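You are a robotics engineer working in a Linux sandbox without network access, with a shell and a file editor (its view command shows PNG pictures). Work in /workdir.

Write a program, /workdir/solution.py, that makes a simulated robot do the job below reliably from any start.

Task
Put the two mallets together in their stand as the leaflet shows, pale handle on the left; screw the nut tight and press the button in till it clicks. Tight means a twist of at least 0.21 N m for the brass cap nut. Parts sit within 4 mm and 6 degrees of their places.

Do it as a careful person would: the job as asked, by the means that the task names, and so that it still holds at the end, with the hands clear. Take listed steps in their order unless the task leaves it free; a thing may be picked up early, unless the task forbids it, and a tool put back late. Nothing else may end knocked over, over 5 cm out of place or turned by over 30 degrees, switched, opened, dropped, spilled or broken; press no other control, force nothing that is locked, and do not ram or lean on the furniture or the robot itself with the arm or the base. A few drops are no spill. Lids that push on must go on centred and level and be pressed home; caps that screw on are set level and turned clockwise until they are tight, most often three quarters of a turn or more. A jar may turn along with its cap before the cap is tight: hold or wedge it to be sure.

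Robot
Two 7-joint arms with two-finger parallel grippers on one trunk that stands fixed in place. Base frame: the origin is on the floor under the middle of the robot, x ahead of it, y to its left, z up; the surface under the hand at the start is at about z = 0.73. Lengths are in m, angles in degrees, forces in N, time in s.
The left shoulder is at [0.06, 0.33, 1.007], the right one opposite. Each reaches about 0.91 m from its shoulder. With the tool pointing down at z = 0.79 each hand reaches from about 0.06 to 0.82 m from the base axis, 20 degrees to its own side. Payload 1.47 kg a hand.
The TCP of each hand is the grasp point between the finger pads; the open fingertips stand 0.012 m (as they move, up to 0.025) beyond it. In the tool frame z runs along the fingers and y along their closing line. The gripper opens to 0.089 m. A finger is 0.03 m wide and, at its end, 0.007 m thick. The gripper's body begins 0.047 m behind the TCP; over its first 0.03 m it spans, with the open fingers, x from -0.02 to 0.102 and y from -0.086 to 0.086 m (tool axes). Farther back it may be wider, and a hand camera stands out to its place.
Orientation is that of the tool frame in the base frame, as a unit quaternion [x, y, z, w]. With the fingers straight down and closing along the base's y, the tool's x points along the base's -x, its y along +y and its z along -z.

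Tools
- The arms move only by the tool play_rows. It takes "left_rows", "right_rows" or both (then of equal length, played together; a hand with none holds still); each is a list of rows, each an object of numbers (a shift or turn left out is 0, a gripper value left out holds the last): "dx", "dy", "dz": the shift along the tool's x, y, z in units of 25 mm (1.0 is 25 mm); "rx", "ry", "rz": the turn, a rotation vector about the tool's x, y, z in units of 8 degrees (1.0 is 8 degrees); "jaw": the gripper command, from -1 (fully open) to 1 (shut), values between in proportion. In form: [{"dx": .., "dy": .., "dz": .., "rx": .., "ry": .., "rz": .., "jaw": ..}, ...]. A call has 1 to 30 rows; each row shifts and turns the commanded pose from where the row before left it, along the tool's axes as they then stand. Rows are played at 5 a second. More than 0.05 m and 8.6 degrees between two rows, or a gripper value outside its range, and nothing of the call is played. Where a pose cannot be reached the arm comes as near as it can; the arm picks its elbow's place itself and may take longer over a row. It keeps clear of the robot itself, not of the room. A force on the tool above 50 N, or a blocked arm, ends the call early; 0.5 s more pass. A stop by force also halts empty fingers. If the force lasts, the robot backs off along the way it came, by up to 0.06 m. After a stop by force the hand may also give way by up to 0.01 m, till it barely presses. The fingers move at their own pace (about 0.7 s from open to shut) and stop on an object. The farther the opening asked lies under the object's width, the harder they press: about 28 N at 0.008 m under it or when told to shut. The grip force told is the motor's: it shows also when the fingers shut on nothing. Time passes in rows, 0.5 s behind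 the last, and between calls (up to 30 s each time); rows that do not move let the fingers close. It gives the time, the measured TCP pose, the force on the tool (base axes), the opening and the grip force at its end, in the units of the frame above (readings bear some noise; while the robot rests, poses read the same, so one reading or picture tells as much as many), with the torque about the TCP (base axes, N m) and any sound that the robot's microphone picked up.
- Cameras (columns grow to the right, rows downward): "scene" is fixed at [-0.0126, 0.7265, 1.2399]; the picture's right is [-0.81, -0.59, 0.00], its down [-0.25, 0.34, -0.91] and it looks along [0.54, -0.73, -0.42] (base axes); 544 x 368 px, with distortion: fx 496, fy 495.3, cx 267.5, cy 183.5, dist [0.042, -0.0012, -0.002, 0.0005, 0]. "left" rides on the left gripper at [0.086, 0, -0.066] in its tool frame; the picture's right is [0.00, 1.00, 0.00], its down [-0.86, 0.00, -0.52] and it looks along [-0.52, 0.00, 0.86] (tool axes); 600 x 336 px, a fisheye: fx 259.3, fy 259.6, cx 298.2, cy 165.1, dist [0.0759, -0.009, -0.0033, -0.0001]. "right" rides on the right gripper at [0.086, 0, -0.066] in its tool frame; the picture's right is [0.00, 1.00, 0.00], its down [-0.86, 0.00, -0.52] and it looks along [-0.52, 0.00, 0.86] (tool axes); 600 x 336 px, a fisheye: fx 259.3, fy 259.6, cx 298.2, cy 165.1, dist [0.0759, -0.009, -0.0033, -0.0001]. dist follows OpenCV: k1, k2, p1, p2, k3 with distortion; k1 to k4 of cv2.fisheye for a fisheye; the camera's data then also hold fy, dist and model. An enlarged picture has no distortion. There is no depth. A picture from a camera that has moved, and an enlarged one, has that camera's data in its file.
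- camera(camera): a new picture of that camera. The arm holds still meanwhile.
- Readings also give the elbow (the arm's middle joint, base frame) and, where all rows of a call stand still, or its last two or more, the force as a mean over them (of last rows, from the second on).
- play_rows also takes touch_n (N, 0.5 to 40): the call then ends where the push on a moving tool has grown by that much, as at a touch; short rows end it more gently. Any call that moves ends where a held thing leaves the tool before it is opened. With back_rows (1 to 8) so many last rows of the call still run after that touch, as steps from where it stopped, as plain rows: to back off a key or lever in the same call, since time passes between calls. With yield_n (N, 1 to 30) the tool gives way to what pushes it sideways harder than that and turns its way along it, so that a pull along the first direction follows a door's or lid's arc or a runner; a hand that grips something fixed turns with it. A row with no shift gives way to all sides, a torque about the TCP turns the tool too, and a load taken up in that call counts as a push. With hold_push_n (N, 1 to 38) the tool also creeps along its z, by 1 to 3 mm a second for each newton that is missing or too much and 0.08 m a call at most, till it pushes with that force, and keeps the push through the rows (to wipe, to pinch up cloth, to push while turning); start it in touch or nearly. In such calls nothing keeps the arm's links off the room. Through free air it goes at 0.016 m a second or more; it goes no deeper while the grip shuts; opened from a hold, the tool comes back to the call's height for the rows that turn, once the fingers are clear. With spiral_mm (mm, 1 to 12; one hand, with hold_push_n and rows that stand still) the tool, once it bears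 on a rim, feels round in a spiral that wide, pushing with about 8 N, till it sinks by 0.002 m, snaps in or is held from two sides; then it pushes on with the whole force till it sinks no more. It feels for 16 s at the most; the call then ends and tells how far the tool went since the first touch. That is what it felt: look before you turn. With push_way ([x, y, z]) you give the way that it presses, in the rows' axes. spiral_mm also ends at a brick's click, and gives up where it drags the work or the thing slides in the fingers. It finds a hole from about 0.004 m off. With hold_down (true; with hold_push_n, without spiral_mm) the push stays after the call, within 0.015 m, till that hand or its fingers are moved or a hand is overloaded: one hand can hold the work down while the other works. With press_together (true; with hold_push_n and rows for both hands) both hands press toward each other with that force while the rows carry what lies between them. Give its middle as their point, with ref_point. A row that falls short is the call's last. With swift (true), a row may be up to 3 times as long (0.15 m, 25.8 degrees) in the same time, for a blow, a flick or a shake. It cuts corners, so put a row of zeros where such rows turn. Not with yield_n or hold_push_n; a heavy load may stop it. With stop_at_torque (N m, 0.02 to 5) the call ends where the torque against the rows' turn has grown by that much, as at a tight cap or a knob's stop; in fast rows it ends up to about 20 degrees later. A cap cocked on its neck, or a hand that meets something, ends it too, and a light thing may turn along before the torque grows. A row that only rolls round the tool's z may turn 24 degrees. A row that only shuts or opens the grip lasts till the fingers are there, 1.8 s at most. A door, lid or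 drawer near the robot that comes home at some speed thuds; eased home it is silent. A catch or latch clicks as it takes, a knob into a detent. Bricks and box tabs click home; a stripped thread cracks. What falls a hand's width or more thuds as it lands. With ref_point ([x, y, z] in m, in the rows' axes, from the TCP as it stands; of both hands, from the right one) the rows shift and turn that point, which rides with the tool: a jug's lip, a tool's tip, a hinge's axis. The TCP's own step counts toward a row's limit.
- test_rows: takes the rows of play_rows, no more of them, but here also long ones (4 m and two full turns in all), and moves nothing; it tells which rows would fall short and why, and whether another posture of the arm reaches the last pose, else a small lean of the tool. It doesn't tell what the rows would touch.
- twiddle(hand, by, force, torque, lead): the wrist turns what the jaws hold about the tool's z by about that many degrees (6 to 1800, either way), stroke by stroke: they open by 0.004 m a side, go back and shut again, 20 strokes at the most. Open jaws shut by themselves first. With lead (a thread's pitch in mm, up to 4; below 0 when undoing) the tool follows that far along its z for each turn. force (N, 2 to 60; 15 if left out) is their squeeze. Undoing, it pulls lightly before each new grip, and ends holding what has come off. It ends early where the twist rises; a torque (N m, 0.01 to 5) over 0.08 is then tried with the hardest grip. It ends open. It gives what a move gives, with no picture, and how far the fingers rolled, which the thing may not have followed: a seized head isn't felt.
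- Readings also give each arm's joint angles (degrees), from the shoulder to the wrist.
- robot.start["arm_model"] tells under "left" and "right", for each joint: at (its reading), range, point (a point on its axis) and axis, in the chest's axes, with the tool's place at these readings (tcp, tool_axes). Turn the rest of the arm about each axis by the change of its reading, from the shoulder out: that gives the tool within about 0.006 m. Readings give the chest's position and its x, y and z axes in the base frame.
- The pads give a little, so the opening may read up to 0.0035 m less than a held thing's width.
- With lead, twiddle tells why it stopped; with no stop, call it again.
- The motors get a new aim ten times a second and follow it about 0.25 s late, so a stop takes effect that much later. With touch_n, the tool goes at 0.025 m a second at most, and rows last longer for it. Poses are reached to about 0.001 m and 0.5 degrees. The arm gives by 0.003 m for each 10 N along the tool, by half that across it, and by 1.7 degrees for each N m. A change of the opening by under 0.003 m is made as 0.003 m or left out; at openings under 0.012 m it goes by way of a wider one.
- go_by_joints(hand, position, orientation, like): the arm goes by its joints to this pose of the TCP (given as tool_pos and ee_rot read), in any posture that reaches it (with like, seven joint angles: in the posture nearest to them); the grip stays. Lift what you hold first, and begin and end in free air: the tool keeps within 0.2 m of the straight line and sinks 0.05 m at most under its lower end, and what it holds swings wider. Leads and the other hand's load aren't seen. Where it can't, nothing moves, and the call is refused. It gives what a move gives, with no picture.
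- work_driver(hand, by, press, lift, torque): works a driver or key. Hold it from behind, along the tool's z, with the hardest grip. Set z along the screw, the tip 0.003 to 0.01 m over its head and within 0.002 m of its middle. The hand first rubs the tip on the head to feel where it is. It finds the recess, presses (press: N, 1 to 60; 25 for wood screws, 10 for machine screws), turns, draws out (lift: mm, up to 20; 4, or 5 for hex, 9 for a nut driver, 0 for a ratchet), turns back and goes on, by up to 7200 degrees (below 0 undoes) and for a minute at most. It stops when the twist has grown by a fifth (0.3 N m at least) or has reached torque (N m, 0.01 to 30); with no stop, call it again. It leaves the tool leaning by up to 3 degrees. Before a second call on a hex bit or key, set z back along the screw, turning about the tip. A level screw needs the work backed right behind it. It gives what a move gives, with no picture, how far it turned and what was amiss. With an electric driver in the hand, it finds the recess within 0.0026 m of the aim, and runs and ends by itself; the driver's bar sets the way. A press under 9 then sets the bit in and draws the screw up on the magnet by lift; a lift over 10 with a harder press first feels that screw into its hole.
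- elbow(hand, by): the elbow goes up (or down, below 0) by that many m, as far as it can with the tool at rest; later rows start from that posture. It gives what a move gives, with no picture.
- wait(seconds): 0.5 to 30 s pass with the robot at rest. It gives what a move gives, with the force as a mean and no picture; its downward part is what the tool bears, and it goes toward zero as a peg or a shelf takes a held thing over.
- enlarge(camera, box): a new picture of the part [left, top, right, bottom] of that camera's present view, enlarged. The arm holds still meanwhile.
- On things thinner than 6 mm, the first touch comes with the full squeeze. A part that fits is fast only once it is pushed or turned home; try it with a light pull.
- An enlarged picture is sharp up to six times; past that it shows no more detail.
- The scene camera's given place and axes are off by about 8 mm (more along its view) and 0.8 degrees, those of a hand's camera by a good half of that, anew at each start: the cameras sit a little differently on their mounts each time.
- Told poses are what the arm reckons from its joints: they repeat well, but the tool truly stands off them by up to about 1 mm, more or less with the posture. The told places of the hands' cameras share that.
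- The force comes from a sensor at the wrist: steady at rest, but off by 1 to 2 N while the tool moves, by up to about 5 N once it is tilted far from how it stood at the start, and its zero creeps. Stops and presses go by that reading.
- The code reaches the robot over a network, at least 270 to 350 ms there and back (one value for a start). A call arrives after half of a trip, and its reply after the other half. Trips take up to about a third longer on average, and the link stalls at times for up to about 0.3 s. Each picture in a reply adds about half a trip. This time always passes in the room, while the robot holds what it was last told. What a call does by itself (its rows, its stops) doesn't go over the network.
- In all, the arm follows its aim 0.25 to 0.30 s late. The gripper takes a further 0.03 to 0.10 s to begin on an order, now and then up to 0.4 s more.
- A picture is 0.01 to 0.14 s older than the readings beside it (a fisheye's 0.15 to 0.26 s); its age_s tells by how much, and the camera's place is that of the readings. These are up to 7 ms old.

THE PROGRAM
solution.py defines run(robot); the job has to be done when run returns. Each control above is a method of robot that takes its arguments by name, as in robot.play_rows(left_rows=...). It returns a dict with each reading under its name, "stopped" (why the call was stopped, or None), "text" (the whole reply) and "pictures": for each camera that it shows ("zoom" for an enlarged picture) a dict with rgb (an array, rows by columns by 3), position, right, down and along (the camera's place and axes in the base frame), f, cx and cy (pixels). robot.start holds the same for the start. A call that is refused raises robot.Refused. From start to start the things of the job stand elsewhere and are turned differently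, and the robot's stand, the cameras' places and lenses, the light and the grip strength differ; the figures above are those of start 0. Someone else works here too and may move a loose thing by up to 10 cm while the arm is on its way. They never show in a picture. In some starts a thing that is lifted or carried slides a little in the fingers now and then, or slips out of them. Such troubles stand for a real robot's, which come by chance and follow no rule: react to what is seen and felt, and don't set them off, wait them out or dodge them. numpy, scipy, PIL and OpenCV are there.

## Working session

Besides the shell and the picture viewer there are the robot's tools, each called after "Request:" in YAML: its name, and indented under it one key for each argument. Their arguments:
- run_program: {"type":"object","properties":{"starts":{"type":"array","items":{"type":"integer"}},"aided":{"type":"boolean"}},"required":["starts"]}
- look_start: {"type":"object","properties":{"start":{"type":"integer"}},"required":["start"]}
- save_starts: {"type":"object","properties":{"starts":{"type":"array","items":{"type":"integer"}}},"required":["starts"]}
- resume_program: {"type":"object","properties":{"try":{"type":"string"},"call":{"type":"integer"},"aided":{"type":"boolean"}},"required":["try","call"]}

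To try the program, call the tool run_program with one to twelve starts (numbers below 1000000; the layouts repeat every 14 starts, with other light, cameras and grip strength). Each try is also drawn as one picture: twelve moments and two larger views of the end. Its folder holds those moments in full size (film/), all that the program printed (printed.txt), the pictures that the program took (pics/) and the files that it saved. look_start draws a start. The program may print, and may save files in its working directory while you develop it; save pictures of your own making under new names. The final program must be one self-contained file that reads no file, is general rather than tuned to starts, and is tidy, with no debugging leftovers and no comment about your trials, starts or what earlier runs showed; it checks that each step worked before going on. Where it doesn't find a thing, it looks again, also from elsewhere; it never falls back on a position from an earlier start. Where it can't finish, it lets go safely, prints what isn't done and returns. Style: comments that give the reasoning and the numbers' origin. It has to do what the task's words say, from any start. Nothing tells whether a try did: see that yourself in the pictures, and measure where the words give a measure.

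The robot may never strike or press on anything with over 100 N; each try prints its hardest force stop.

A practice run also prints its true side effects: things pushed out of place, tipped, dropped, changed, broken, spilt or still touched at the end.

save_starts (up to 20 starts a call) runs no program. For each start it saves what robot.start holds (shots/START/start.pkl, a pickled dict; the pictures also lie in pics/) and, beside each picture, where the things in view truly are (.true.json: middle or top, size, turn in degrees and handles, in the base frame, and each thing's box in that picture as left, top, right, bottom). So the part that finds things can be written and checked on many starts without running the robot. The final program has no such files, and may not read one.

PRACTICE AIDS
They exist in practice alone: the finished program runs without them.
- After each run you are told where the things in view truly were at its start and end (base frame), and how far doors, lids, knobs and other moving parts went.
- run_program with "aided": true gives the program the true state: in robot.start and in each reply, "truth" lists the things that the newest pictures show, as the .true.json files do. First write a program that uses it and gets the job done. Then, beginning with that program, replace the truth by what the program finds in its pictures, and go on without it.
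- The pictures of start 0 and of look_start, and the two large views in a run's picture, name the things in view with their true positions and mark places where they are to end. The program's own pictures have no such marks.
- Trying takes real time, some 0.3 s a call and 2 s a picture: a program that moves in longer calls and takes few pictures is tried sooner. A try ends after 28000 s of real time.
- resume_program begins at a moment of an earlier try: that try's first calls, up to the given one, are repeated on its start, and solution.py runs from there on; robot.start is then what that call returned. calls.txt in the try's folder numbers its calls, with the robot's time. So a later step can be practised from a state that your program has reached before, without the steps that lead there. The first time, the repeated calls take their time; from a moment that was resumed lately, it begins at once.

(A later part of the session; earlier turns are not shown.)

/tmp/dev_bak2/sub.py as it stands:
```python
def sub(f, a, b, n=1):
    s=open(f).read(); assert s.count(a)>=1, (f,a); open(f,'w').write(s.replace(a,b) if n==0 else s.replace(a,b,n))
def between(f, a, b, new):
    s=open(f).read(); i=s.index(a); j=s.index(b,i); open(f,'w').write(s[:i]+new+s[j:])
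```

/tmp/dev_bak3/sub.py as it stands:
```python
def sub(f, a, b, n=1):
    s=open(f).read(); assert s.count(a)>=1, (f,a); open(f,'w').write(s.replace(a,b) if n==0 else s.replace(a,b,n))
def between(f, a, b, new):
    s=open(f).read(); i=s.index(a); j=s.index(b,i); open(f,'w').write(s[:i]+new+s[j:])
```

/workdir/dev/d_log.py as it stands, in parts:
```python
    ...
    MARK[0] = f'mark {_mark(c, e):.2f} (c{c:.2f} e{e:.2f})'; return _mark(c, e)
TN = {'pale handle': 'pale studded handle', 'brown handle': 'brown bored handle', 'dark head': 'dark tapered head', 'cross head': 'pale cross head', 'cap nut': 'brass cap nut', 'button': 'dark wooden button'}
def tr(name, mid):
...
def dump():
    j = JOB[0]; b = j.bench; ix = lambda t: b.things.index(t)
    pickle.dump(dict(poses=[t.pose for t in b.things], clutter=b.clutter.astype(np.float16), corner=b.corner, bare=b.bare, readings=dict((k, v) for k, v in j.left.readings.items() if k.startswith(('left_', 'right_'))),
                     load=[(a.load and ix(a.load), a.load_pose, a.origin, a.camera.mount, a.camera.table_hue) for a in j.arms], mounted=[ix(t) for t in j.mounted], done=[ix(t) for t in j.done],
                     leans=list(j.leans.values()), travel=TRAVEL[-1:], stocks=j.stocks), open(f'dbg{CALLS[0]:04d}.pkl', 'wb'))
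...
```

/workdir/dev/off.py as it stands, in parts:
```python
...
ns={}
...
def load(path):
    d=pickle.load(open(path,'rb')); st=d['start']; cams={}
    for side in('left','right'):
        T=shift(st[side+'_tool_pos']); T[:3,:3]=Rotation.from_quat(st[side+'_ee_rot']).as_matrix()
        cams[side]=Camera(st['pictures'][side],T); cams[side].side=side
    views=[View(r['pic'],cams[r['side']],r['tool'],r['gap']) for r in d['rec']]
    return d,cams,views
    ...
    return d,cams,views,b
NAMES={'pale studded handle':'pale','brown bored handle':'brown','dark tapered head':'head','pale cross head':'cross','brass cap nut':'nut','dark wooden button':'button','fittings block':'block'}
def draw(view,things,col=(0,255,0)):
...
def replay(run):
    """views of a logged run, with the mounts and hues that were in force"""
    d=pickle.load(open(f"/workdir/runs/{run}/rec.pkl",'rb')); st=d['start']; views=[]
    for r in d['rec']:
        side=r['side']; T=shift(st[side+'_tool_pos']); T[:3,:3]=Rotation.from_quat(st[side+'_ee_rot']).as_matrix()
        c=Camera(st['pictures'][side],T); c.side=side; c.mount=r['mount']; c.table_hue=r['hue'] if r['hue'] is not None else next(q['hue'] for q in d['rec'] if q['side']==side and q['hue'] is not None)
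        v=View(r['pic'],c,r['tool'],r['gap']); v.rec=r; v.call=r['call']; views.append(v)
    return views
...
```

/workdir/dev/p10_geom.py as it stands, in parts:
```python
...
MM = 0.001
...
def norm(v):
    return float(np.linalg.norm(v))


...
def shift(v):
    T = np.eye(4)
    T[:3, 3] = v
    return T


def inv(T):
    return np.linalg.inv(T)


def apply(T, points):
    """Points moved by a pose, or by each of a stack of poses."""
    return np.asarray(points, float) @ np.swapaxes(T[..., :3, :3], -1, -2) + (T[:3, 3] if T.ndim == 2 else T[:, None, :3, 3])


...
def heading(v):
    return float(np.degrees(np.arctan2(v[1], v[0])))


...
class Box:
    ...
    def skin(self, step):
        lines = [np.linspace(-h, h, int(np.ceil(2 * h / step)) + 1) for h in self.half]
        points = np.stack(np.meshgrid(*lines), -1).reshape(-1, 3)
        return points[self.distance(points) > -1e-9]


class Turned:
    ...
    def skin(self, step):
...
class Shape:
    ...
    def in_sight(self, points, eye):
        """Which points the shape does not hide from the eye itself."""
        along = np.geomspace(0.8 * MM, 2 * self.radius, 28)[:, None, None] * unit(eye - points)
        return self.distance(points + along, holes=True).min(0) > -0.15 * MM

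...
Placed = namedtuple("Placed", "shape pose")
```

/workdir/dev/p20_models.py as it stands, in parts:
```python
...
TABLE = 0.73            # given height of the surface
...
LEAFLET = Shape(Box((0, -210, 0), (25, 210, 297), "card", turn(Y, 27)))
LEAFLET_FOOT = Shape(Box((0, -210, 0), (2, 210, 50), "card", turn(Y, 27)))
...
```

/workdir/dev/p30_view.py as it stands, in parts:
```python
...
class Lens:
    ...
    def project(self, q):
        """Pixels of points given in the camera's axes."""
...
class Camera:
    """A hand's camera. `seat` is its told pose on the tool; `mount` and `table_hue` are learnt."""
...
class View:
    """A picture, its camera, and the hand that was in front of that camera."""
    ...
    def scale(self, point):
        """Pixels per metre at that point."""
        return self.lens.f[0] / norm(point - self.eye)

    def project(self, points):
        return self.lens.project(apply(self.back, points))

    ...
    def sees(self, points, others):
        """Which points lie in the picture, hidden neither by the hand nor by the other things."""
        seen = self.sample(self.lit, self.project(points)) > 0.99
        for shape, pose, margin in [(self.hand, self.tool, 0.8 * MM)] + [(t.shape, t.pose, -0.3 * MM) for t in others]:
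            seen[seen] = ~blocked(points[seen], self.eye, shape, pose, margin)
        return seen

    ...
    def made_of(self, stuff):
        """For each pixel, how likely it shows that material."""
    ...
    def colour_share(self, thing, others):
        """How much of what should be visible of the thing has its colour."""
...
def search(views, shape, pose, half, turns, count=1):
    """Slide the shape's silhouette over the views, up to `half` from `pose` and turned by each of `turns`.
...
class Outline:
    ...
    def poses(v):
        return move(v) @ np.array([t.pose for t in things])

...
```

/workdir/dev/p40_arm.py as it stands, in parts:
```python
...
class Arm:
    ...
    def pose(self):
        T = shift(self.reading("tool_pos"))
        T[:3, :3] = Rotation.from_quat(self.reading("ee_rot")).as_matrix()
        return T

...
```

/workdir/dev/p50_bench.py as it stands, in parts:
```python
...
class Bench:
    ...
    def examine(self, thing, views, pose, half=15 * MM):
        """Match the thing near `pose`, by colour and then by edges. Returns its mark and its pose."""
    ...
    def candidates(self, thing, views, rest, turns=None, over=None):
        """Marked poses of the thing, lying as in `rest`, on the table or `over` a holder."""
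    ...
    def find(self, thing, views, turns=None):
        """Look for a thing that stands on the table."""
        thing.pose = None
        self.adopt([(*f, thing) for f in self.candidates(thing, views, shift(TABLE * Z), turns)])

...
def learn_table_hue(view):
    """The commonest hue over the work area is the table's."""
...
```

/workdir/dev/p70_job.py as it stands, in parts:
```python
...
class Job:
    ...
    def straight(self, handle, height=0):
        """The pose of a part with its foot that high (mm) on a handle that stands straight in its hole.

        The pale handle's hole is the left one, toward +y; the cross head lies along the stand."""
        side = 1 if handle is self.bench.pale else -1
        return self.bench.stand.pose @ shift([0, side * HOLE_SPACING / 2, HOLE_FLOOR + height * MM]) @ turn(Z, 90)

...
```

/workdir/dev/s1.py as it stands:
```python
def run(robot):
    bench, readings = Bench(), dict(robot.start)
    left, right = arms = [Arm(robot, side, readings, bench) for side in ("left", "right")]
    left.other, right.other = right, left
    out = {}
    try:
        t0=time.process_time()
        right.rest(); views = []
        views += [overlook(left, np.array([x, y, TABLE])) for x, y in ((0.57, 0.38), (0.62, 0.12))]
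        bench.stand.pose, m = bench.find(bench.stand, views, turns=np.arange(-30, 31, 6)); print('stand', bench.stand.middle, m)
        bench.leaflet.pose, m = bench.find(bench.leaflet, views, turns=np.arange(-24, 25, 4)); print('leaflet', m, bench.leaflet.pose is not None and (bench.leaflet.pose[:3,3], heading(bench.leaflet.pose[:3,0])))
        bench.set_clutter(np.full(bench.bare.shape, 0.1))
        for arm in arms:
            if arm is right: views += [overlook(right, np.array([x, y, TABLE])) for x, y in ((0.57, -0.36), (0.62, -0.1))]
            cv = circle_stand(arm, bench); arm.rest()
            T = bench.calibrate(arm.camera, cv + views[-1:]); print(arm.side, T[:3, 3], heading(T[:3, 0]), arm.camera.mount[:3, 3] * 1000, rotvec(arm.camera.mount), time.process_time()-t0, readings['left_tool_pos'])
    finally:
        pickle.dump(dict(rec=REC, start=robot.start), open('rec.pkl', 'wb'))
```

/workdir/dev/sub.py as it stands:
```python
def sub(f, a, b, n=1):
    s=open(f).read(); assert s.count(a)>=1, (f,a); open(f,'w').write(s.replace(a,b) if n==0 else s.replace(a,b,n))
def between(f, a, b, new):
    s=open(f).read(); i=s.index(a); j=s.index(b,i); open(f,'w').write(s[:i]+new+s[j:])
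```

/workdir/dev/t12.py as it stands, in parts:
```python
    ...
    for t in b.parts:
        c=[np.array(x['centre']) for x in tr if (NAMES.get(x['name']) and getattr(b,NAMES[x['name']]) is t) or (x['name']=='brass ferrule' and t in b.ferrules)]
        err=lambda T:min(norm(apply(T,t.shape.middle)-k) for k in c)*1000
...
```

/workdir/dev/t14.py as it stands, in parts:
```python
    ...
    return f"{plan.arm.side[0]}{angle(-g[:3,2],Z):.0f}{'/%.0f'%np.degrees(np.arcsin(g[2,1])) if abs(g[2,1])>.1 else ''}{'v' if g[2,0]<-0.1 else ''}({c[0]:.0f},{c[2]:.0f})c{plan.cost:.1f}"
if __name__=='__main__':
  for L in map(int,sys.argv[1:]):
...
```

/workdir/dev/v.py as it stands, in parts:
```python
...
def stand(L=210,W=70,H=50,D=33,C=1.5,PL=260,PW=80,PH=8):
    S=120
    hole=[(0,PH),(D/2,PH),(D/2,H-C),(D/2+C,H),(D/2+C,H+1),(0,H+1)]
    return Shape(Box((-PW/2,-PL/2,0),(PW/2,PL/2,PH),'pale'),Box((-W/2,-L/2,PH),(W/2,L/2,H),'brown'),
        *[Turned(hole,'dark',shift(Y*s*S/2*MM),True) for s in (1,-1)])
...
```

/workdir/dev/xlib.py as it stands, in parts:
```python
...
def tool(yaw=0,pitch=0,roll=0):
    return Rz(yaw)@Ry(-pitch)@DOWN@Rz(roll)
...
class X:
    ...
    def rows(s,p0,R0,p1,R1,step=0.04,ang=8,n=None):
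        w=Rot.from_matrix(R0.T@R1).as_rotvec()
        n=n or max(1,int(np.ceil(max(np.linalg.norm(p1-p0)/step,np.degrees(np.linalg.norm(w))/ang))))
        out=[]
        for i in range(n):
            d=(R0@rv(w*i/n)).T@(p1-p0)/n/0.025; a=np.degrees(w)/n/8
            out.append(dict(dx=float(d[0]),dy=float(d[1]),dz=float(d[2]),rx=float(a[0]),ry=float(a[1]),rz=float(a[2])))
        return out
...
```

View /tmp/a.png

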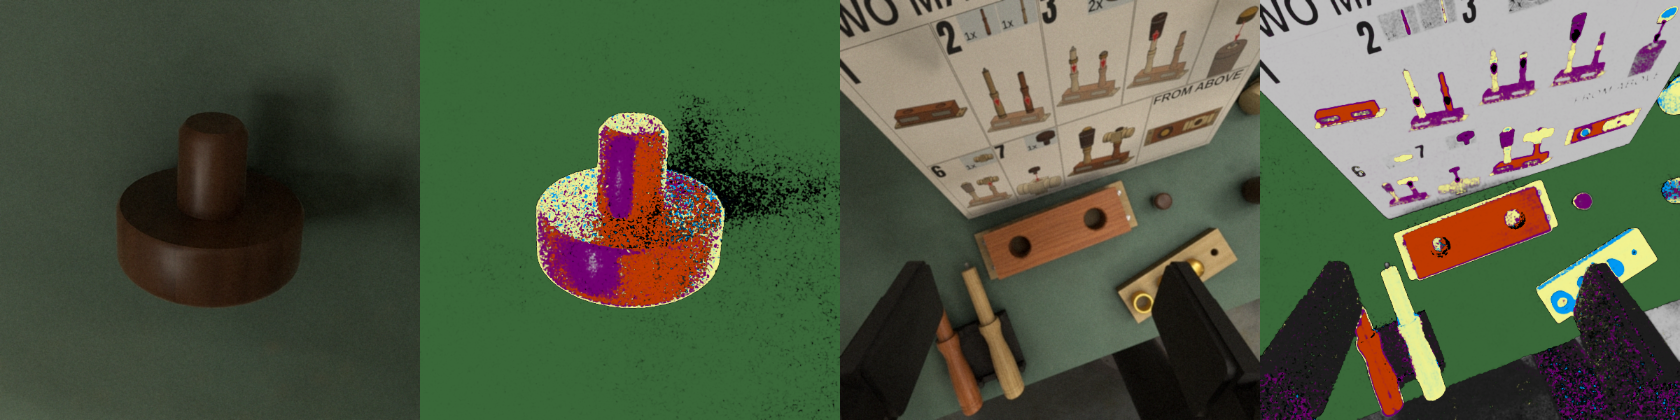

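```bash
cd /workdir/dev; nproc; cat > t30.py <<'E'
# colour samples of known things in recorded views
from off import *
from multiprocessing import Pool
TN = {'pale handle': 'pale studded handle', 'brown handle': 'brown bored handle', 'dark head': 'dark tapered head', 'cross head': 'pale cross head', 'cap nut': 'brass cap nut', 'button': 'dark wooden button','first ferrule':'brass ferrule','second ferrule':'brass ferrule','fittings block':'fittings block'}
def work(run):
    V=replay(run); out=[]; rng=np.random.default_rng(0); b=Bench(); by={t.name:t for t in b.things if t.name!='cradle'}
    for n,v in enumerate(V[:-1]):
        r=v.rec; poses=dict(V[n+1].rec['poses']); 
        for k,p in r['poses'].items():
            if poses[k] is None and p is not None and not r['load']: poses[k]=p
        for s,(name,lp) in (r['load'] or {}).items():
            nx=(V[n+1].rec['load'] or {}).get(s)
            poses[name]=v.tool@(nx[1] if nx and nx[0]==name else lp) if s==r['side'] else None
        if poses['stand'] is None or n<9: continue
        things=[]
        for k,p in poses.items():
            if p is None or k=='cradle': continue
            t=Placed(by[k].shape,p); ok=k in('stand','leaflet') or any(norm(apply(p,t.shape.middle)-u['centre'])<.003 for u in r['truth'].get(TN.get(k),[]))
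            things.append((k,t,ok))
        hue,level=v.hue()-v.camera.table_hue,v.smooth.mean(2)+4; mean=level[v.free>0].mean()
        tab=(v.made_of('table')>.5)&(v.free>0); tl=np.median(level[tab]) if tab.mean()>.03 else np.nan
        img=np.dstack([hue,np.log(level/mean),np.log(level/tl),level]).astype(np.float32)
        for k,t,ok in things:
            if not ok: continue
            stuff=t.shape.bodies[0].stuff; skin=t.shape.skin(3*MM if t.shape.radius<.1 else 9*MM,stuff)
            pts=apply(t.pose,skin[t.shape.in_sight(skin,apply(inv(t.pose),v.eye))]); pts=pts[v.sees(pts,[o for _,o,_ in things if o is not t])]
            if len(pts)<20: continue
            m=np.zeros(level.shape,np.uint8); px=v.project(pts); rad=int(np.ceil(v.scale(pts.mean(0))*(3*MM if t.shape.radius<.1 else 9*MM)))
            for u in px.astype(int): cv2.circle(m,tuple(map(int,u)),rad,1,-1)
            m=cv2.erode(m,cv2.getStructuringElement(cv2.MORPH_ELLIPSE,(2*(rad+int(2+v.scale(pts.mean(0))*.001))+1,)*2))*(v.free>0)
            s=img[m>0]
            if len(s)>30: out.append((run,v.call,k,stuff,v.scale(pts.mean(0)),s[rng.choice(len(s),200)]))
        if tab.mean()>.03: out.append((run,v.call,'table','table',0,img[tab][rng.choice(tab.sum(),200)]))
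        hand=(v.free==0)&(v.lit>0); hand=cv2.erode(hand.astype(np.uint8),np.ones((25,25)))>0
        if hand.sum()>200 and not r['load']: out.append((run,v.call,'hand','black',0,img[hand][rng.choice(hand.sum(),200)]))
    return out
if __name__=='__main__':
    runs=[f.split('/')[-2] for f in sorted(glob.glob('/workdir/runs/02[145]*/rec.pkl'))]
    with Pool(4) as p: R=sum(p.map(work,runs,1),[])
    pickle.dump(R,open('/tmp/colours.pkl','wb')); print(len(R))
E
time python3 t30.py; python3 -c "import matplotlib; print(matplotlib.__version__)"
```

```text
Shell command timed out.
Tool interaction exceeded 880.0 seconds.
```

```bash

```

```text
(no output)
```

```bash
cd /workdir/dev; pkill -f t30.py; nproc; free -g | head -2; python3 - <<'E'
from sub import *
s=open('t30.py').read(); s=s[:s.index("if __name__")]+"pickle.dump(work(sys.argv[1]),open(f'/tmp/col_{sys.argv[1]}.pkl','wb'))\n"
open('t30.py','w').write(s.replace("from multiprocessing import Pool\n",""))
E
time OMP_NUM_THREADS=1 timeout 200 python3 t30.py 025_start13; python3 -c "import matplotlib; print(matplotlib.__version__)"
```

```text
2
               total        used        free      shared  buff/cache   available
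Mem:               3           0           3           0           0           3
real	0m12.359s
user	0m11.264s
sys	0m0.882s
Traceback (most recent call last):
  File "<string>", line 1, in <module>
    import matplotlib; print(matplotlib.__version__)
    ^^^^^^^^^^^^^^^^^
ModuleNotFoundError: No module named 'matplotlib'
```

```bash
cd /workdir/dev; for r in $(ls -d ../runs/02[145]_*/ | xargs -n1 basename); do OMP_NUM_THREADS=1 timeout 100 python3 t30.py $r || echo fail $r; done; cat > t31.py <<'E'
import pickle,glob,numpy as np,cv2
R=sum([pickle.load(open(f,'rb')) for f in sorted(glob.glob('/tmp/col_*.pkl'))],[])
st=['table','card','black','dark','brown','pale','brass']; rows=[]
for ax,(lo,hi) in (((0,1),((-.1,1.0),(-1.3,.3)),) [0:1][0],((-.1,1.0),(-1.3,.3))),((0,2),((-.1,1.0),(-2,1.5))),((0,3),((-.1,1.0),(-2,1.5))): pass
def panel(S,ax,rng,t):
    S=S[np.isfinite(S[:,ax[1]])]; H=np.histogram2d(S[:,ax[1]],S[:,ax[0]],(110,110),rng[::-1])[0][::-1]; im=cv2.applyColorMap((255*(H/H.max())**.35).astype(np.uint8),cv2.COLORMAP_INFERNO); im=cv2.resize(im,(220,220),interpolation=0)
    for x in np.arange(0,1.01,.2): im[::4,int((x-rng[0][0])/np.ptp(rng[0])*219)]=(120,120,120)
    for y in np.arange(-2,2,.5):
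        if rng[1][0]<y<rng[1][1]: im[int((rng[1][1]-y)/np.ptp(rng[1])*219),::4]=(255,255,255) if y==0 else (120,120,120)
    cv2.putText(im,t,(3,14),0,.5,(255,255,255)); return im
for ax,rng in (((0,1),((-.1,1.0),(-1.3,.3))),((0,2),((-.1,1.0),(-2,1.5))),((0,3),((-.1,1.0),(-2,1.5)))):
    rows.append(np.hstack([panel(np.vstack([r[5] for r in R if r[3]==s]),ax,rng,s) for s in st]))
cv2.imwrite('/tmp/a.png',np.vstack(rows)); print(len(R))
E
sed -i '/^for ax,(lo,hi)/d' t31.py; python3 t31.py
```

```text
5418
```

View /tmp/a.png

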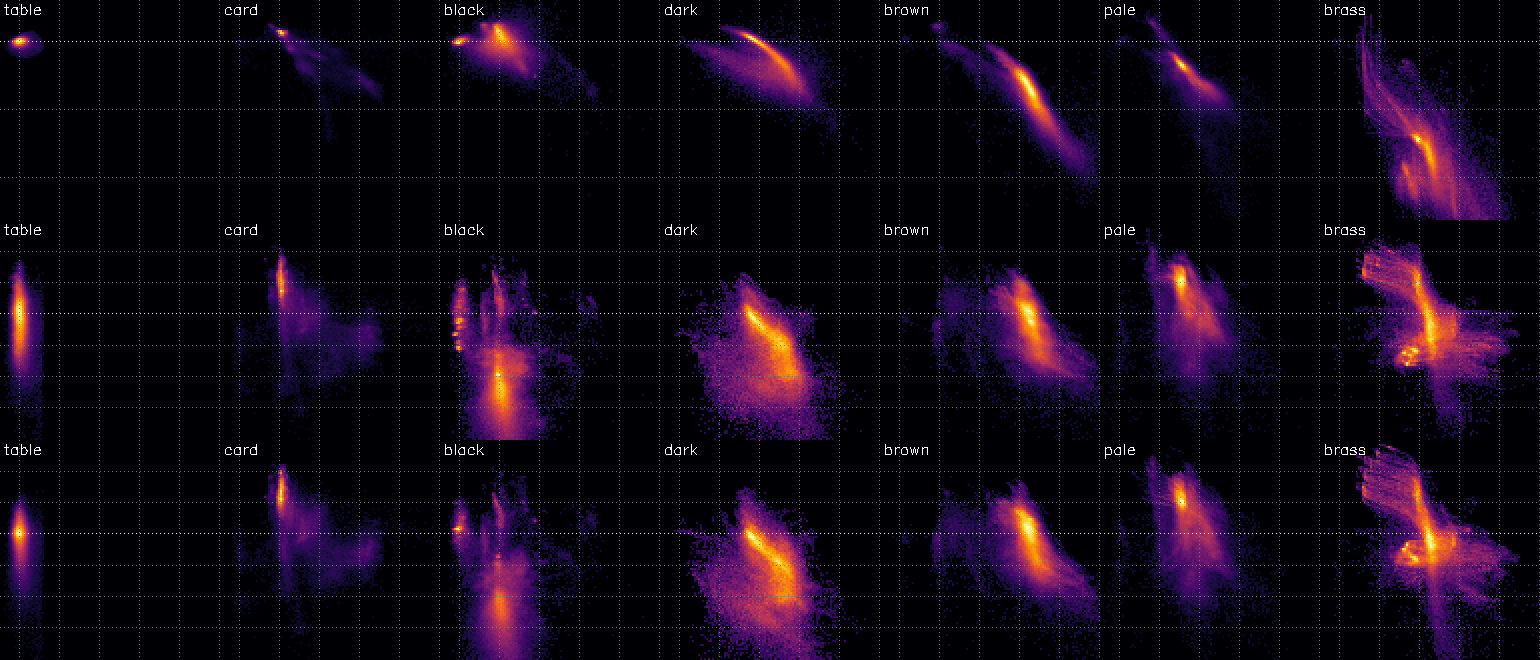

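```bash
cd /workdir/dev; cat > t32.py <<'E'
import pickle,glob,numpy as np
from scipy.optimize import minimize
import off
R=sum([pickle.load(open(f,'rb')) for f in sorted(glob.glob('/tmp/col_*.pkl'))],[])
st=['table','card','black','dark','brown','pale','brass']
def old(S):
    out=[]
    for n in st:
        a,b,w,(lo,hi)=OLD[n]; l=np.subtract(b,a); t=np.clip((S[:,:2]-a)@l/(l@l),0,1)
        out.append(np.exp(-.5*((((S[:,:2]-a-t[:,None]*l)/w)**2).sum(1)+((S[:,2]-np.clip(S[:,2],lo,hi))/.2)**2)))
    out=np.array(out); return out/(out.sum(0)+np.exp(-.5*2.5**2))
OLD={"table": ((0.00, 0.00), (0.02, -0.02), 0.04, (-9, 9)),"card": ((0.20, 0.06), (0.24, 0.02), 0.035, (-0.3, 9)),"black": ((0.20, 0.07), (0.26, 0.02), 0.045, (-9, -0.5)),"dark": ((0.34, 0.03), (0.51, -0.20), 0.04, (-9, 0.4)),"brown": ((0.61, -0.24), (0.70, -0.48), 0.045, (-9, 9)),"pale": ((0.26, -0.13), (0.42, -0.34), 0.045, (-1.0, 9)),"brass": ((0.27, -0.42), (0.57, -1.15), 0.08, (-9, 9))}
def off2(S,m):
    w=np.array([m[0],m[0],m[1]]); P=np.array(m[2:])/w; x=S[:,:3]/w; o=[]
    for a,b in zip(P,P[1:]):
        l=b-a; t=np.clip((x-a)@l/(l@l),0,1); o.append(((x-a-t[:,None]*l)**2).sum(1))
    return np.min(o,0)
def new(M):
    def f(S):
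        out=np.exp(-.5*np.array([off2(S,M[n]) for n in st])); return out/(out.sum(0)+np.exp(-.5*2.5**2))
    return f
def report(f):
    for k in ['table','leaflet','hand','dark head','button','stand','brown handle','pale handle','cross head','fittings block','first ferrule','cap nut']:
        rs=[r for r in R if r[2]==k]; P=np.array([f(r[5]).mean(1) for r in rs]); i=st.index(rs[0][3])
        print(f'{k:15s}',len(rs),'own pct 1/10/50',np.round(np.percentile(P[:,i],[1,10,50]),2),'mean',np.round(P.mean(0),2),'other 99',np.round(np.percentile(P,99,axis=0),2))
if __name__=='__main__':
    report(old)
    M={"table":(.04,.4,(0,0,1.5),(0.01,-.01,-2)),"card":(.035,.3,(.2,.06,1),(.23,.03,0)),"black":(.045,.3,(.21,.05,-.7),(.25,.0,-2.5)),
       "dark":(.045,.3,(.32,.05,.2),(.52,-.15,-.6),(.52,-.35,-1.2)),"brown":(.045,.3,(.55,-.18,.5),(.66,-.42,-.3),(.85,-.8,-.8)),"pale":(.045,.3,(.24,-.1,.8),(.36,-.28,0),(.42,-.36,-.6)),"brass":(.08,.4,(.27,-.42,.7),(.48,-.8,0),(.57,-1.15,-.8))}
    rng=np.random.default_rng(0); D={}
    for n in st:
        S=np.vstack([r[5] for r in R if r[3]==n])
        if n=='card': S=S[(S[:,0]<.3)&(S[:,1]>-.05)&(S[:,2]>-.3)]
        if n=='black': S=S[(S[:,0]>.1)&(S[:,2]<-.5)&(S[:,0]<.4)]
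        D[n]=S[rng.choice(len(S),2500)]
    free=['dark','brown','pale','brass']; x0=np.concatenate([np.ravel(M[n][2:]) for n in free]); sc=np.tile([.05,.05,.25],len(x0)//3)
    def mk(x):
        m=dict(M); x=(x0+x*sc).reshape(len(free),3,3)
        for n,p in zip(free,x): m[n]=(*M[n][:2],*map(tuple,np.round(p,6)))
        return m
    S=np.vstack([D[n] for n in st]); y=np.repeat(range(7),2500)
    def cost(x): return -np.log(new(mk(x))(S)[y,np.arange(len(y))]+.05).mean()+.0007*(x@x)
    r=minimize(cost,0*x0,method='L-BFGS-B',options=dict(eps=1e-3,maxiter=40)); m=mk(r.x); print(cost(0*x0),r.fun)
    m={n:(*v[:2],*[tuple(map(float,(round(p[0],2),round(p[1],2),round(p[2],1)))) for p in v[2:]]) for n,v in m.items()}
    for n in st: print(n,m[n])
    report(new(m))
E
OMP_NUM_THREADS=1 timeout 500 python3 t32.py
```

```text
table           990 own pct 1/10/50 [0.93 0.94 0.95] mean [0.95 0.   0.   0.   0.   0.   0.  ] other 99 [0.95 0.   0.   0.   0.   0.   0.  ]
leaflet         566 own pct 1/10/50 [0.52 0.63 0.73] mean [0.   0.72 0.02 0.06 0.04 0.09 0.  ] other 99 [0.04 0.95 0.1  0.14 0.2  0.21 0.02]
hand            649 own pct 1/10/50 [0.   0.14 0.57] mean [0.13 0.06 0.52 0.04 0.   0.11 0.  ] other 99 [0.95 0.35 0.87 0.22 0.06 0.88 0.04]
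dark head       250 own pct 1/10/50 [0.   0.14 0.56] mean [0.   0.   0.01 0.53 0.19 0.16 0.02] other 99 [0.03 0.05 0.07 0.94 0.72 0.71 0.21]
button          215 own pct 1/10/50 [0.13 0.47 0.8 ] mean [0.   0.01 0.01 0.74 0.08 0.07 0.01] other 99 [0.06 0.09 0.08 0.95 0.42 0.52 0.09]
stand           582 own pct 1/10/50 [0.43 0.8  0.92] mean [0.   0.01 0.   0.03 0.89 0.01 0.  ] other 99 [0.   0.14 0.03 0.18 0.96 0.07 0.01]
brown handle    429 own pct 1/10/50 [0.   0.27 0.77] mean [0.   0.   0.   0.08 0.67 0.   0.  ] other 99 [0.   0.   0.   0.74 0.95 0.05 0.03]
pale handle     388 own pct 1/10/50 [0.31 0.58 0.76] mean [0.   0.04 0.   0.   0.01 0.74 0.12] other 99 [0.   0.25 0.04 0.03 0.09 0.9  0.41]
cross head      338 own pct 1/10/50 [0.62 0.83 0.93] mean [0.   0.   0.   0.   0.   0.9  0.04] other 99 [0.02 0.02 0.02 0.01 0.   0.95 0.32]
fittings block  324 own pct 1/10/50 [0.46 0.72 0.9 ] mean [0.   0.   0.   0.   0.   0.86 0.08] other 99 [0.06 0.   0.   0.01 0.   0.95 0.49]
first ferrule   211 own pct 1/10/50 [0.44 0.65 0.89] mean [0.   0.   0.   0.   0.   0.01 0.85] other 99 [0.02 0.09 0.   0.01 0.02 0.09 0.96]
cap nut         239 own pct 1/10/50 [0.62 0.77 0.92] mean [0.   0.   0.   0.   0.   0.01 0.89] other 99 [0.05 0.03 0.   0.   0.01 0.1  0.96]
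0.2379933261156463 0.21118832375313776
table (0.04, 0.4, (0.0, 0.0, 1.5), (0.01, -0.01, -2.0))
card (0.035, 0.3, (0.2, 0.06, 1.0), (0.23, 0.03, 0.0))
black (0.045, 0.3, (0.21, 0.05, -0.7), (0.25, 0.0, -2.5))
dark (0.045, 0.3, (0.35, 0.07, 0.0), (0.46, -0.16, -0.7), (0.55, -0.36, -1.3))
brown (0.045, 0.3, (0.55, -0.14, 0.5), (0.66, -0.42, -0.3), (0.85, -0.82, -0.9))
pale (0.045, 0.3, (0.24, -0.11, 0.8), (0.37, -0.28, 0.0), (0.45, -0.42, -0.5))
brass (0.08, 0.4, (0.23, -0.42, 0.8), (0.43, -0.8, -0.2), (0.57, -1.21, -0.7))
table           990 own pct 1/10/50 [0.91 0.93 0.94] mean [0.94 0.   0.   0.   0.   0.   0.  ] other 99 [0.95 0.   0.   0.   0.   0.   0.  ]
leaflet         566 own pct 1/10/50 [0.51 0.61 0.71] mean [0.   0.71 0.02 0.07 0.04 0.07 0.  ] other 99 [0.04 0.95 0.11 0.15 0.17 0.19 0.02]
hand            649 own pct 1/10/50 [0.   0.16 0.61] mean [0.12 0.05 0.55 0.02 0.   0.01 0.  ] other 99 [0.95 0.32 0.87 0.24 0.06 0.09 0.  ]
dark head       250 own pct 1/10/50 [0.01 0.47 0.81] mean [0.   0.   0.01 0.73 0.04 0.01 0.  ] other 99 [0.02 0.04 0.08 0.94 0.26 0.16 0.  ]
button          215 own pct 1/10/50 [0.18 0.59 0.87] mean [0.   0.01 0.01 0.81 0.01 0.01 0.  ] other 99 [0.05 0.08 0.08 0.95 0.1  0.05 0.  ]
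stand           582 own pct 1/10/50 [0.62 0.85 0.92] mean [0.   0.   0.   0.01 0.91 0.01 0.  ] other 99 [0.   0.06 0.03 0.1  0.96 0.05 0.  ]
brown handle    429 own pct 1/10/50 [0.52 0.8  0.91] mean [0.   0.   0.   0.02 0.89 0.   0.  ] other 99 [0.   0.   0.   0.21 0.95 0.06 0.02]
pale handle     388 own pct 1/10/50 [0.48 0.64 0.85] mean [0.   0.03 0.   0.   0.01 0.81 0.03] other 99 [0.   0.24 0.05 0.04 0.1  0.95 0.17]
cross head      338 own pct 1/10/50 [0.45 0.78 0.93] mean [0.  0.  0.  0.  0.  0.9 0. ] other 99 [0.01 0.01 0.01 0.05 0.   0.95 0.02]
fittings block  324 own pct 1/10/50 [0.62 0.8  0.92] mean [0.   0.   0.   0.   0.   0.89 0.02] other 99 [0.06 0.   0.   0.02 0.   0.95 0.19]
first ferrule   211 own pct 1/10/50 [0.45 0.66 0.87] mean [0.   0.   0.   0.   0.   0.01 0.83] other 99 [0.01 0.08 0.   0.   0.04 0.12 0.95]
cap nut         239 own pct 1/10/50 [0.57 0.78 0.9 ] mean [0.   0.   0.   0.   0.   0.01 0.88] other 99 [0.02 0.03 0.   0.01 0.02 0.13 0.95]
```

```bash
cd /workdir/dev; cat > t33.py <<'E'
from t32 import *
M={"table":(0.04, 0.4, (0.0, 0.0, 1.5), (0.01, -0.01, -2.0)),"card":(0.035, 0.3, (0.2, 0.06, 1.0), (0.23, 0.03, 0.0)),"black":(0.045, 0.3, (0.21, 0.05, -0.7), (0.25, 0.0, -2.5)),
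"dark":(0.045, 0.3, (0.35, 0.07, 0.0), (0.46, -0.16, -0.7), (0.55, -0.36, -1.3)),"brown":(0.045, 0.3, (0.55, -0.14, 0.5), (0.66, -0.42, -0.3), (0.85, -0.82, -0.9)),
"pale":(0.045, 0.3, (0.24, -0.11, 0.8), (0.37, -0.28, 0.0), (0.45, -0.42, -0.5)),"brass":(0.08, 0.4, (0.23, -0.42, 0.8), (0.43, -0.8, -0.2), (0.57, -1.21, -0.7))}
f=new(M)
for stuff in ('dark','pale'):
  rs=sorted([(f(r[5]).mean(1)[st.index(stuff)],i) for i,r in enumerate(R) if r[3]==stuff])[:14]
  for p,i in rs: r=R[i]; print(r[0],r[1],r[2],round(r[4]),round(p,2),np.median(r[5],0).round(2),r[5].std(0).round(2)[:3])
M['dark']=(0.045,0.3,(0.35,0.06,0.1),(0.5,-0.16,-0.6),(0.55,-0.35,-1.2),(0.33,-0.18,-1.2))
report(new(M))
E
OMP_NUM_THREADS=1 timeout 500 python3 t33.py | grep -v "^table\|^cross\|^first\|^cap\|^fitt"
```

```text
025_start6 82 dark head 1142 0.0 [ 0.11 -0.06 -0.69 -0.81 43.5 ] [0.04 0.04 0.15]
025_start9 107 dark head 3652 0.0 [ 0.17 -0.08 -0.91 -0.83 38.71] [0.02 0.02 0.18]
021_start1 149 dark head 749 0.0 [ 0.3  -0.24 -1.55 -1.37 17.83] [0.04 0.03 0.09]
025_start6 159 dark head 4698 0.02 [ 0.24 -0.18 -1.19 -1.21 23.07] [0.06 0.08 0.18]
025_start0 155 dark head 4079 0.03 [ 0.22 -0.09 -0.67 -0.79 40.19] [0.05 0.04 0.21]
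025_start6 38 dark head 661 0.05 [ 0.29 -0.25 -1.52 -1.68 13.77] [0.09 0.08 0.21]
025_start13 61 dark head 1126 0.1 [ 0.34 -0.24 -1.35 -1.39 14.88] [0.07 0.09 0.31]
024_start2 332 button 5737 0.13 [ 0.52 -0.14 -2.09 -1.97 11.85] [0.07 0.1  0.49]
024_start5 121 dark head 3816 0.15 [ 0.23 -0.11 -0.67 -0.5  52.07] [0.09 0.05 0.11]
025_start9 61 button 2508 0.15 [ 0.35 -0.24 -1.46 -1.5  22.76] [0.07 0.04 0.12]
021_start1 223 dark head 782 0.16 [ 0.3  -0.19 -1.26 -1.09 24.54] [0.09 0.05 0.25]
024_start5 454 button 706 0.17 [ 0.29 -0.19 -1.28 -1.12 35.73] [0.08 0.04 0.19]
025_start11 303 button 5996 0.21 [ 0.51 -0.17 -2.23 -2.16 11.06] [0.1  0.12 0.58]
024_start2 106 dark head 3918 0.21 [ 0.53 -0.41 -1.01 -0.94 25.01] [0.19 0.13 0.16]
025_start11 218 cross head 632 0.13 [ 0.22 -0.27 -0.28 -0.44 57.34] [0.02 0.03 0.11]
025_start9 225 pale handle 4287 0.21 [ 0.49 -0.37  0.45  0.45 97.01] [0.03 0.03 0.11]
021_start1 37 cross head 628 0.23 [ 0.3  -0.33 -0.81 -0.89 28.72] [0.02 0.05 0.15]
025_start0 258 pale handle 4365 0.26 [ 0.49 -0.37  0.43  0.46 85.07] [0.03 0.02 0.12]
025_start7 291 pale handle 4174 0.37 [ 0.49 -0.37  0.36  0.34 94.87] [0.03 0.03 0.07]
021_start12 140 cross head 641 0.37 [ 0.26 -0.25 -0.55 -0.37 63.99] [0.04 0.06 0.39]
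024_start2 261 pale handle 4286 0.38 [ 0.47 -0.35  0.41  0.47 93.08] [0.02 0.03 0.09]
024_start5 312 cross head 644 0.43 [ 0.26 -0.23 -0.34 -0.35 63.15] [0.03 0.04 0.2 ]
024_start5 38 cross head 641 0.48 [ 0.26 -0.23 -0.35 -0.31 61.73] [0.02 0.02 0.22]
025_start0 240 pale handle 5618 0.5 [ 0.37 -0.22  0.37  0.69 86.7 ] [0.14 0.2  0.36]
025_start13 198 fittings block 1872 0.51 [ 0.32 -0.4  -0.62 -0.56 41.88] [0.03 0.17 0.75]
025_start10 186 pale handle 5897 0.52 [ 0.38 -0.27  0.34  0.25 95.93] [0.11 0.17 0.23]
025_start6 250 pale handle 7004 0.52 [  0.34  -0.23   0.73   0.78 121.02] [0.08 0.15 0.29]
021_start12 213 pale handle 6609 0.54 [  0.34  -0.24   0.62   0.78 125.55] [0.08 0.15 0.43]
leaflet         566 own pct 1/10/50 [0.51 0.61 0.71] mean [0.   0.71 0.02 0.07 0.04 0.07 0.  ] other 99 [0.04 0.94 0.11 0.16 0.16 0.18 0.02]
hand            649 own pct 1/10/50 [0.   0.17 0.6 ] mean [0.12 0.05 0.55 0.06 0.   0.01 0.  ] other 99 [0.95 0.32 0.87 0.73 0.06 0.08 0.  ]
dark head       250 own pct 1/10/50 [0.25 0.67 0.86] mean [0.   0.   0.01 0.82 0.03 0.01 0.  ] other 99 [0.02 0.04 0.08 0.95 0.22 0.16 0.  ]
button          215 own pct 1/10/50 [0.28 0.67 0.92] mean [0.   0.01 0.01 0.85 0.01 0.01 0.  ] other 99 [0.05 0.09 0.08 0.95 0.05 0.05 0.  ]
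stand           582 own pct 1/10/50 [0.62 0.85 0.92] mean [0.   0.   0.   0.02 0.9  0.01 0.  ] other 99 [0.   0.06 0.03 0.12 0.96 0.05 0.  ]
brown handle    429 own pct 1/10/50 [0.43 0.78 0.91] mean [0.   0.   0.   0.03 0.88 0.   0.  ] other 99 [0.   0.   0.   0.39 0.95 0.06 0.02]
pale handle     388 own pct 1/10/50 [0.48 0.64 0.85] mean [0.   0.03 0.   0.01 0.01 0.81 0.03] other 99 [0.   0.24 0.05 0.06 0.1  0.95 0.17]
```

```bash
cd /workdir/dev; cat >> t33.py <<'E'
print()
M['pale']=(0.045,0.3,(0.24,-0.11,0.7),(0.45,-0.36,0.0),(0.28,-0.27,-0.4))
report(new(M))
E
OMP_NUM_THREADS=1 timeout 500 python3 t33.py | tail -12; cat t12.py; grep -n "COLOURS\|made_of" p*.py | cut -c1-140
```

```text
table           990 own pct 1/10/50 [0.91 0.93 0.94] mean [0.94 0.   0.   0.   0.   0.   0.  ] other 99 [0.95 0.   0.   0.   0.   0.   0.  ]
leaflet         566 own pct 1/10/50 [0.51 0.61 0.71] mean [0.   0.71 0.02 0.07 0.04 0.07 0.  ] other 99 [0.04 0.94 0.11 0.16 0.16 0.2  0.02]
hand            649 own pct 1/10/50 [0.   0.17 0.6 ] mean [0.12 0.05 0.55 0.06 0.   0.01 0.  ] other 99 [0.95 0.32 0.87 0.65 0.06 0.2  0.  ]
dark head       250 own pct 1/10/50 [0.25 0.67 0.86] mean [0.   0.   0.01 0.82 0.03 0.01 0.  ] other 99 [0.02 0.04 0.08 0.95 0.22 0.14 0.  ]
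button          215 own pct 1/10/50 [0.28 0.67 0.92] mean [0.   0.01 0.01 0.86 0.01 0.01 0.  ] other 99 [0.05 0.09 0.08 0.95 0.05 0.06 0.  ]
stand           582 own pct 1/10/50 [0.62 0.85 0.92] mean [0.   0.   0.   0.02 0.9  0.01 0.  ] other 99 [0.   0.06 0.03 0.12 0.96 0.05 0.  ]
brown handle    429 own pct 1/10/50 [0.43 0.78 0.91] mean [0.   0.   0.   0.03 0.87 0.   0.  ] other 99 [0.   0.   0.   0.39 0.95 0.07 0.02]
pale handle     388 own pct 1/10/50 [0.5  0.63 0.86] mean [0.   0.03 0.   0.01 0.01 0.81 0.03] other 99 [0.   0.24 0.05 0.08 0.1  0.95 0.17]
cross head      338 own pct 1/10/50 [0.7  0.87 0.93] mean [0.   0.   0.   0.01 0.   0.91 0.  ] other 99 [0.01 0.01 0.01 0.14 0.   0.95 0.02]
fittings block  324 own pct 1/10/50 [0.48 0.74 0.91] mean [0.   0.   0.   0.   0.   0.87 0.02] other 99 [0.06 0.   0.   0.05 0.   0.95 0.19]
first ferrule   211 own pct 1/10/50 [0.45 0.66 0.87] mean [0.   0.   0.   0.   0.   0.01 0.83] other 99 [0.01 0.08 0.   0.   0.04 0.12 0.95]
cap nut         239 own pct 1/10/50 [0.57 0.78 0.9 ] mean [0.   0.   0.   0.   0.   0.01 0.88] other 99 [0.02 0.03 0.   0.   0.02 0.12 0.95]
from off import *
for L in map(int,sys.argv[1:]):
    d,cams,views,b=cached(L); t0=time.time(); tr=layout(L); over=[views[i] for i in (0,1,5,6)]
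    b.find(b.leaflet,over,turns=np.arange(-24,25,4)); b.find(b.block,over); line=[f'L{L}']
    F=[]; ad=b.adopt
    def adopt(found): F.extend(found); ad(found)
    b.adopt=adopt; b.find_parts(b.parts,over,False); b.map_clutter(over)
    for t in b.parts:
        c=[np.array(x['centre']) for x in tr if (NAMES.get(x['name']) and getattr(b,NAMES[x['name']]) is t) or (x['name']=='brass ferrule' and t in b.ferrules)]
        err=lambda T:min(norm(apply(T,t.shape.middle)-k) for k in c)*1000
        m=max([f[0] for f in F if f[2] is t and f[1] is t.pose],default=0); w=max([f[0] for f in F if f[2] is t and err(f[1])>25],default=0)
        line.append(f'{t.name.split()[0][:5]} {m:.2f}({w:.2f})/{err(t.pose) if t.pose is not None else -1:.1f}')
    print(' '.join(line),f'{time.time()-t0:.0f}s',flush=True)
    h=(b.clutter<0).sum(2)[10:-10,10:-10]; im=np.dstack([b.bare*70,b.bare*70+0*h,np.where(h>0,np.clip(100+h*10,0,255),0)]).astype(np.uint8)[::-1,::-1]
    cv2.imwrite(f'/tmp/cl{L}.png',cv2.resize(im,None,fx=2.5,fy=2.5,interpolation=cv2.INTER_NEAREST))
    if len(sys.argv)==2: montage([draw(v,b.things) for v in over],'/workdir/m.png',2)
p30_view.py:9:COLOURS = {
p30_view.py:114:    def made_of(self, stuff):
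p30_view.py:119:            for name, (a, b, width, (darkest, brightest)) in COLOURS.items():
p30_view.py:136:        return self.sample(self.made_of(stuff), self.project(points)).sum() / max(len(points), 10)
p30_view.py:175:            layers.append((np.dstack([free * view.sample(view.made_of(stuff), pixels), free]), view.eye - spot))
p50_bench.py:134:            empty |= view.sample(view.made_of("table") * view.free, pixels) > 0.5
```

```bash
cd /workdir/dev; python3 - <<'E'
from sub import *
f='p30_view.py'
between(f,'# Colours as (log red','def blocked','''# Colours as (log red/green, log blue/green, log brightness): the first two less the table's, which cancels a
# camera's cast, the third against the picture's mean. Sheen, light and shade spread each material along a bent
# line; given are its widths in hue and in brightness, and its corners. All are read off pictures of the kit.
COLOURS = {
    "table": (0.04, 0.4, [(0.00, 0.00, 1.5), (0.01, -0.01, -2.0)]),
    "card": (0.035, 0.3, [(0.20, 0.06, 1.0), (0.23, 0.03, 0.0)]),
    "black": (0.045, 0.3, [(0.21, 0.05, -0.7), (0.25, 0.00, -2.5)]),
    "dark": (0.045, 0.3, [(0.35, 0.06, 0.1), (0.50, -0.16, -0.6), (0.55, -0.35, -1.2), (0.33, -0.18, -1.2)]),
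    "brown": (0.045, 0.3, [(0.55, -0.14, 0.5), (0.66, -0.42, -0.3), (0.85, -0.82, -0.9)]),
    "pale": (0.045, 0.3, [(0.24, -0.11, 0.7), (0.45, -0.36, 0.0), (0.28, -0.27, -0.4)]),
    "brass": (0.08, 0.4, [(0.23, -0.42, 0.8), (0.43, -0.80, -0.2), (0.57, -1.21, -0.7)]),
}


''')
between(f,'            hue, level = self.hue() - self','            # A pixel 2.5 widths','''            level = self.smooth.mean(2) + 4
            colour = np.dstack([self.hue() - self.camera.table_hue, np.log(level / level[self.free > 0].mean())])
            for name, (hue_width, level_width, corners) in COLOURS.items():
                widths, off = np.float32([hue_width, hue_width, level_width]), np.inf
                corners = np.float32(corners) / widths
                for corner, line in zip(corners, np.diff(corners, axis=0)):
                    apart = colour / widths - corner
                    along = np.clip(apart @ line / (line @ line), 0, 1)
                    off = np.minimum(off, ((apart - along[..., None] * line) ** 2).sum(2))
                self.likeness[name] = np.exp(-0.5 * off).astype(np.float32)
''')
E
cat > t34.py <<'E'
# leaflet marks in the first views
from off import *
import off
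for run in sys.argv[1:]:
    d=pickle.load(open(f"/workdir/runs/{run}/rec.pkl",'rb')); st=d['start']; r=d['rec'][0]; last=d['rec'][-1]['poses']; del d
    T=shift(st['left_tool_pos']); T[:3,:3]=Rotation.from_quat(st['left_ee_rot']).as_matrix(); c=Camera(st['pictures']['left'],T)
    v=View(r['pic'],c,r['tool'],r['gap']); learn_table_hue(v); b=Bench(); M=[]; m0=ns['mark']
    ns['mark']=lambda c,e:(M.append((m0(c,e),c,e)),m0(c,e))[1]
    b.find(b.stand,[v],np.arange(-30,31,6)); s=max(M); M.clear()
    F=b.candidates(b.leaflet,[v],shift(TABLE*Z),np.arange(-24,25,4)); ns['mark']=m0
    print(run,'stand',np.round(s,2),'leaflet',[(*np.round(m,2).tolist(),round(float(v.colour_share(Placed(LEAFLET,f[1]),[])),2),round(norm((f[1]-last['leaflet'])[:3,3])*1000),round(heading(f[1][:3,0])-heading(last['leaflet'][:3,0]))) for m,f in zip(M,F)],flush=True)
E
OMP_NUM_THREADS=1 timeout 500 python3 t34.py $(ls -d ../runs/02[145]_*/ | xargs -n1 basename)
```

```text
021_start1 stand [1.55 0.84 0.72] leaflet [(1.22, 0.47, 0.81, 0.69, 5, 0), (0.76, 0.25, 0.58, 0.64, 145, 0), (1.11, 0.4, 0.77, 0.69, 7, 0)]
021_start12 stand [1.53 0.77 0.75] leaflet [(1.37, 0.49, 0.95, 0.66, 0, 1), (1.03, 0.33, 0.8, 0.66, 91, 1), (1.11, 0.38, 0.81, 0.66, 67, 1)]
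024_start2 stand [1.55 0.82 0.74] leaflet [(1.25, 0.46, 0.85, 0.7, 3, 0), (1.12, 0.37, 0.85, 0.7, 3, 0), (1.23, 0.45, 0.85, 0.7, 3, 0)]
024_start3 stand [1.59 0.84 0.75] leaflet [(1.15, 0.44, 0.74, 0.71, 11, -1), (1.0, 0.4, 0.62, 0.7, 18, -1), (1.09, 0.4, 0.75, 0.71, 11, -1)]
024_start4 stand [1.22 0.79 0.47] leaflet [(1.25, 0.48, 0.82, 0.7, 11, 0), (0.75, 0.3, 0.48, 0.66, 140, 0), (0.88, 0.28, 0.69, 0.68, 122, 0)]
024_start5 stand [1.52 0.78 0.74] leaflet [(1.28, 0.43, 0.94, 0.72, 7, -1), (1.06, 0.42, 0.68, 0.69, 31, 0), (0.98, 0.35, 0.68, 0.7, 7, 0)]
025_start0 stand [1.45 0.8  0.66] leaflet [(1.12, 0.44, 0.72, 0.71, 5, 1), (0.98, 0.38, 0.63, 0.7, 15, 1), (0.82, 0.42, 0.4, 0.65, 153, 1)]
025_start10 stand [1.29 0.76 0.55] leaflet [(0.72, 0.41, 0.32, 0.62, 206, 0), (0.76, 0.41, 0.35, 0.62, 197, 0), (0.79, 0.38, 0.41, 0.66, 168, 0)]
025_start11 stand [1.63 0.82 0.8 ] leaflet [(1.32, 0.46, 0.94, 0.7, 8, 0), (1.24, 0.41, 0.94, 0.7, 8, 0), (0.84, 0.27, 0.66, 0.65, 166, -1)]
025_start13 stand [1.45 0.79 0.67] leaflet [(1.17, 0.44, 0.78, 0.72, 3, 0), (1.14, 0.42, 0.78, 0.72, 3, 0), (0.97, 0.37, 0.63, 0.69, 18, 0)]
025_start6 stand [1.34 0.8  0.56] leaflet [(1.26, 0.49, 0.81, 0.68, 8, 0), (0.89, 0.29, 0.67, 0.66, 163, 0), (1.22, 0.46, 0.81, 0.68, 8, 0)]
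025_start7 stand [1.53 0.82 0.71] leaflet [(1.2, 0.46, 0.78, 0.71, 6, 0), (1.08, 0.37, 0.78, 0.71, 6, 0), (1.17, 0.44, 0.78, 0.71, 6, 0)]
025_start8 stand [1.51 0.8  0.71] leaflet [(0.94, 0.31, 0.7, 0.7, 86, 0), (1.3, 0.47, 0.9, 0.7, 4, 0), (1.01, 0.36, 0.71, 0.7, 57, 0)]
025_start9 stand [1.62 0.84 0.78] leaflet [(1.21, 0.44, 0.83, 0.72, 7, 0), (1.17, 0.41, 0.83, 0.72, 7, 0), (0.95, 0.39, 0.57, 0.69, 33, 0)]
```

```bash
cd /workdir/dev; grep -h "leaflet (" ../runs/025_start10/log.txt | cut -c1-150; cat > t35.py <<'E'
from off import *
run='025_start10'
d=pickle.load(open(f"/workdir/runs/{run}/rec.pkl",'rb')); st=d['start']; last=d['rec'][-1]['poses']; r=d['rec'][0]
T=shift(st['left_tool_pos']); T[:3,:3]=Rotation.from_quat(st['left_ee_rot']).as_matrix(); c=Camera(st['pictures']['left'],T)
v=View(r['pic'],c,r['tool'],r['gap']); learn_table_hue(v); b=Bench(); b.find(b.stand,[v],np.arange(-30,31,6)); print(last['leaflet'][:3,3],b.stand.pose[:3,3])
for s,p in search([v],LEAFLET_FOOT,shift(b.MIDDLE),b.HALF,np.arange(-24,25,4),14):
    m,q=b.examine(b.leaflet,[v],p); print(round(s,2),p[:2,3],round(heading(p[:3,0])),'->',round(m,2),q[:2,3],round(heading(q[:3,0])))
E
OMP_NUM_THREADS=1 timeout 500 python3 t35.py
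```

```text
[60 155s cpu63]     leaflet (array([0.7122, 0.0356, 0.8567]), -3, 0, '')
[72 177s cpu88]     leaflet (array([0.7122, 0.0356, 0.8567]), -3, 0, '')
[0.6338 0.0396 0.73  ] [0.5756 0.118  0.7301]
0.39 [ 0.6208 -0.168 ] 0 -> 0.72 [ 0.6219 -0.1661] -3
0.37 [ 0.6208 -0.1392] 0 -> 0.76 [ 0.6222 -0.1572] -3
0.36 [ 0.6208 -0.1104] 0 -> 0.79 [ 0.6239 -0.1278] -3
0.35 [ 0.6208 -0.1968] 0 -> 0.71 [ 0.6209 -0.1785] -3
0.34 [0.6256 0.024 ] 0 -> 0.6 [0.6253 0.03  ] 0
0.33 [ 0.6208 -0.0816] 0 -> 0.81 [ 0.626  -0.0899] -3
0.33 [ 0.6256 -0.0048] 0 -> 0.47 [ 0.6249 -0.0068] 0
0.31 [ 0.6256 -0.0336] 0 -> 0.47 [ 0.6257 -0.0223] 0
0.29 [0.6352 0.0489] -4 -> 0.86 [0.6327 0.0392] -3
0.29 [ 0.616  -0.2439] -4 -> 0.66 [ 0.6178 -0.2222] -3
0.25 [0.6595 0.0217] -12 -> 0.45 [0.6619 0.0415] -13
0.25 [0.7312 0.0921] -4 -> 0.52 [0.7398 0.089 ] -2
0.25 [ 0.6352 -0.2217] 4 -> 0.69 [ 0.6203 -0.2076] -3
0.25 [0.6256 0.072 ] 0 -> 0.76 [0.6328 0.0396] -3
```

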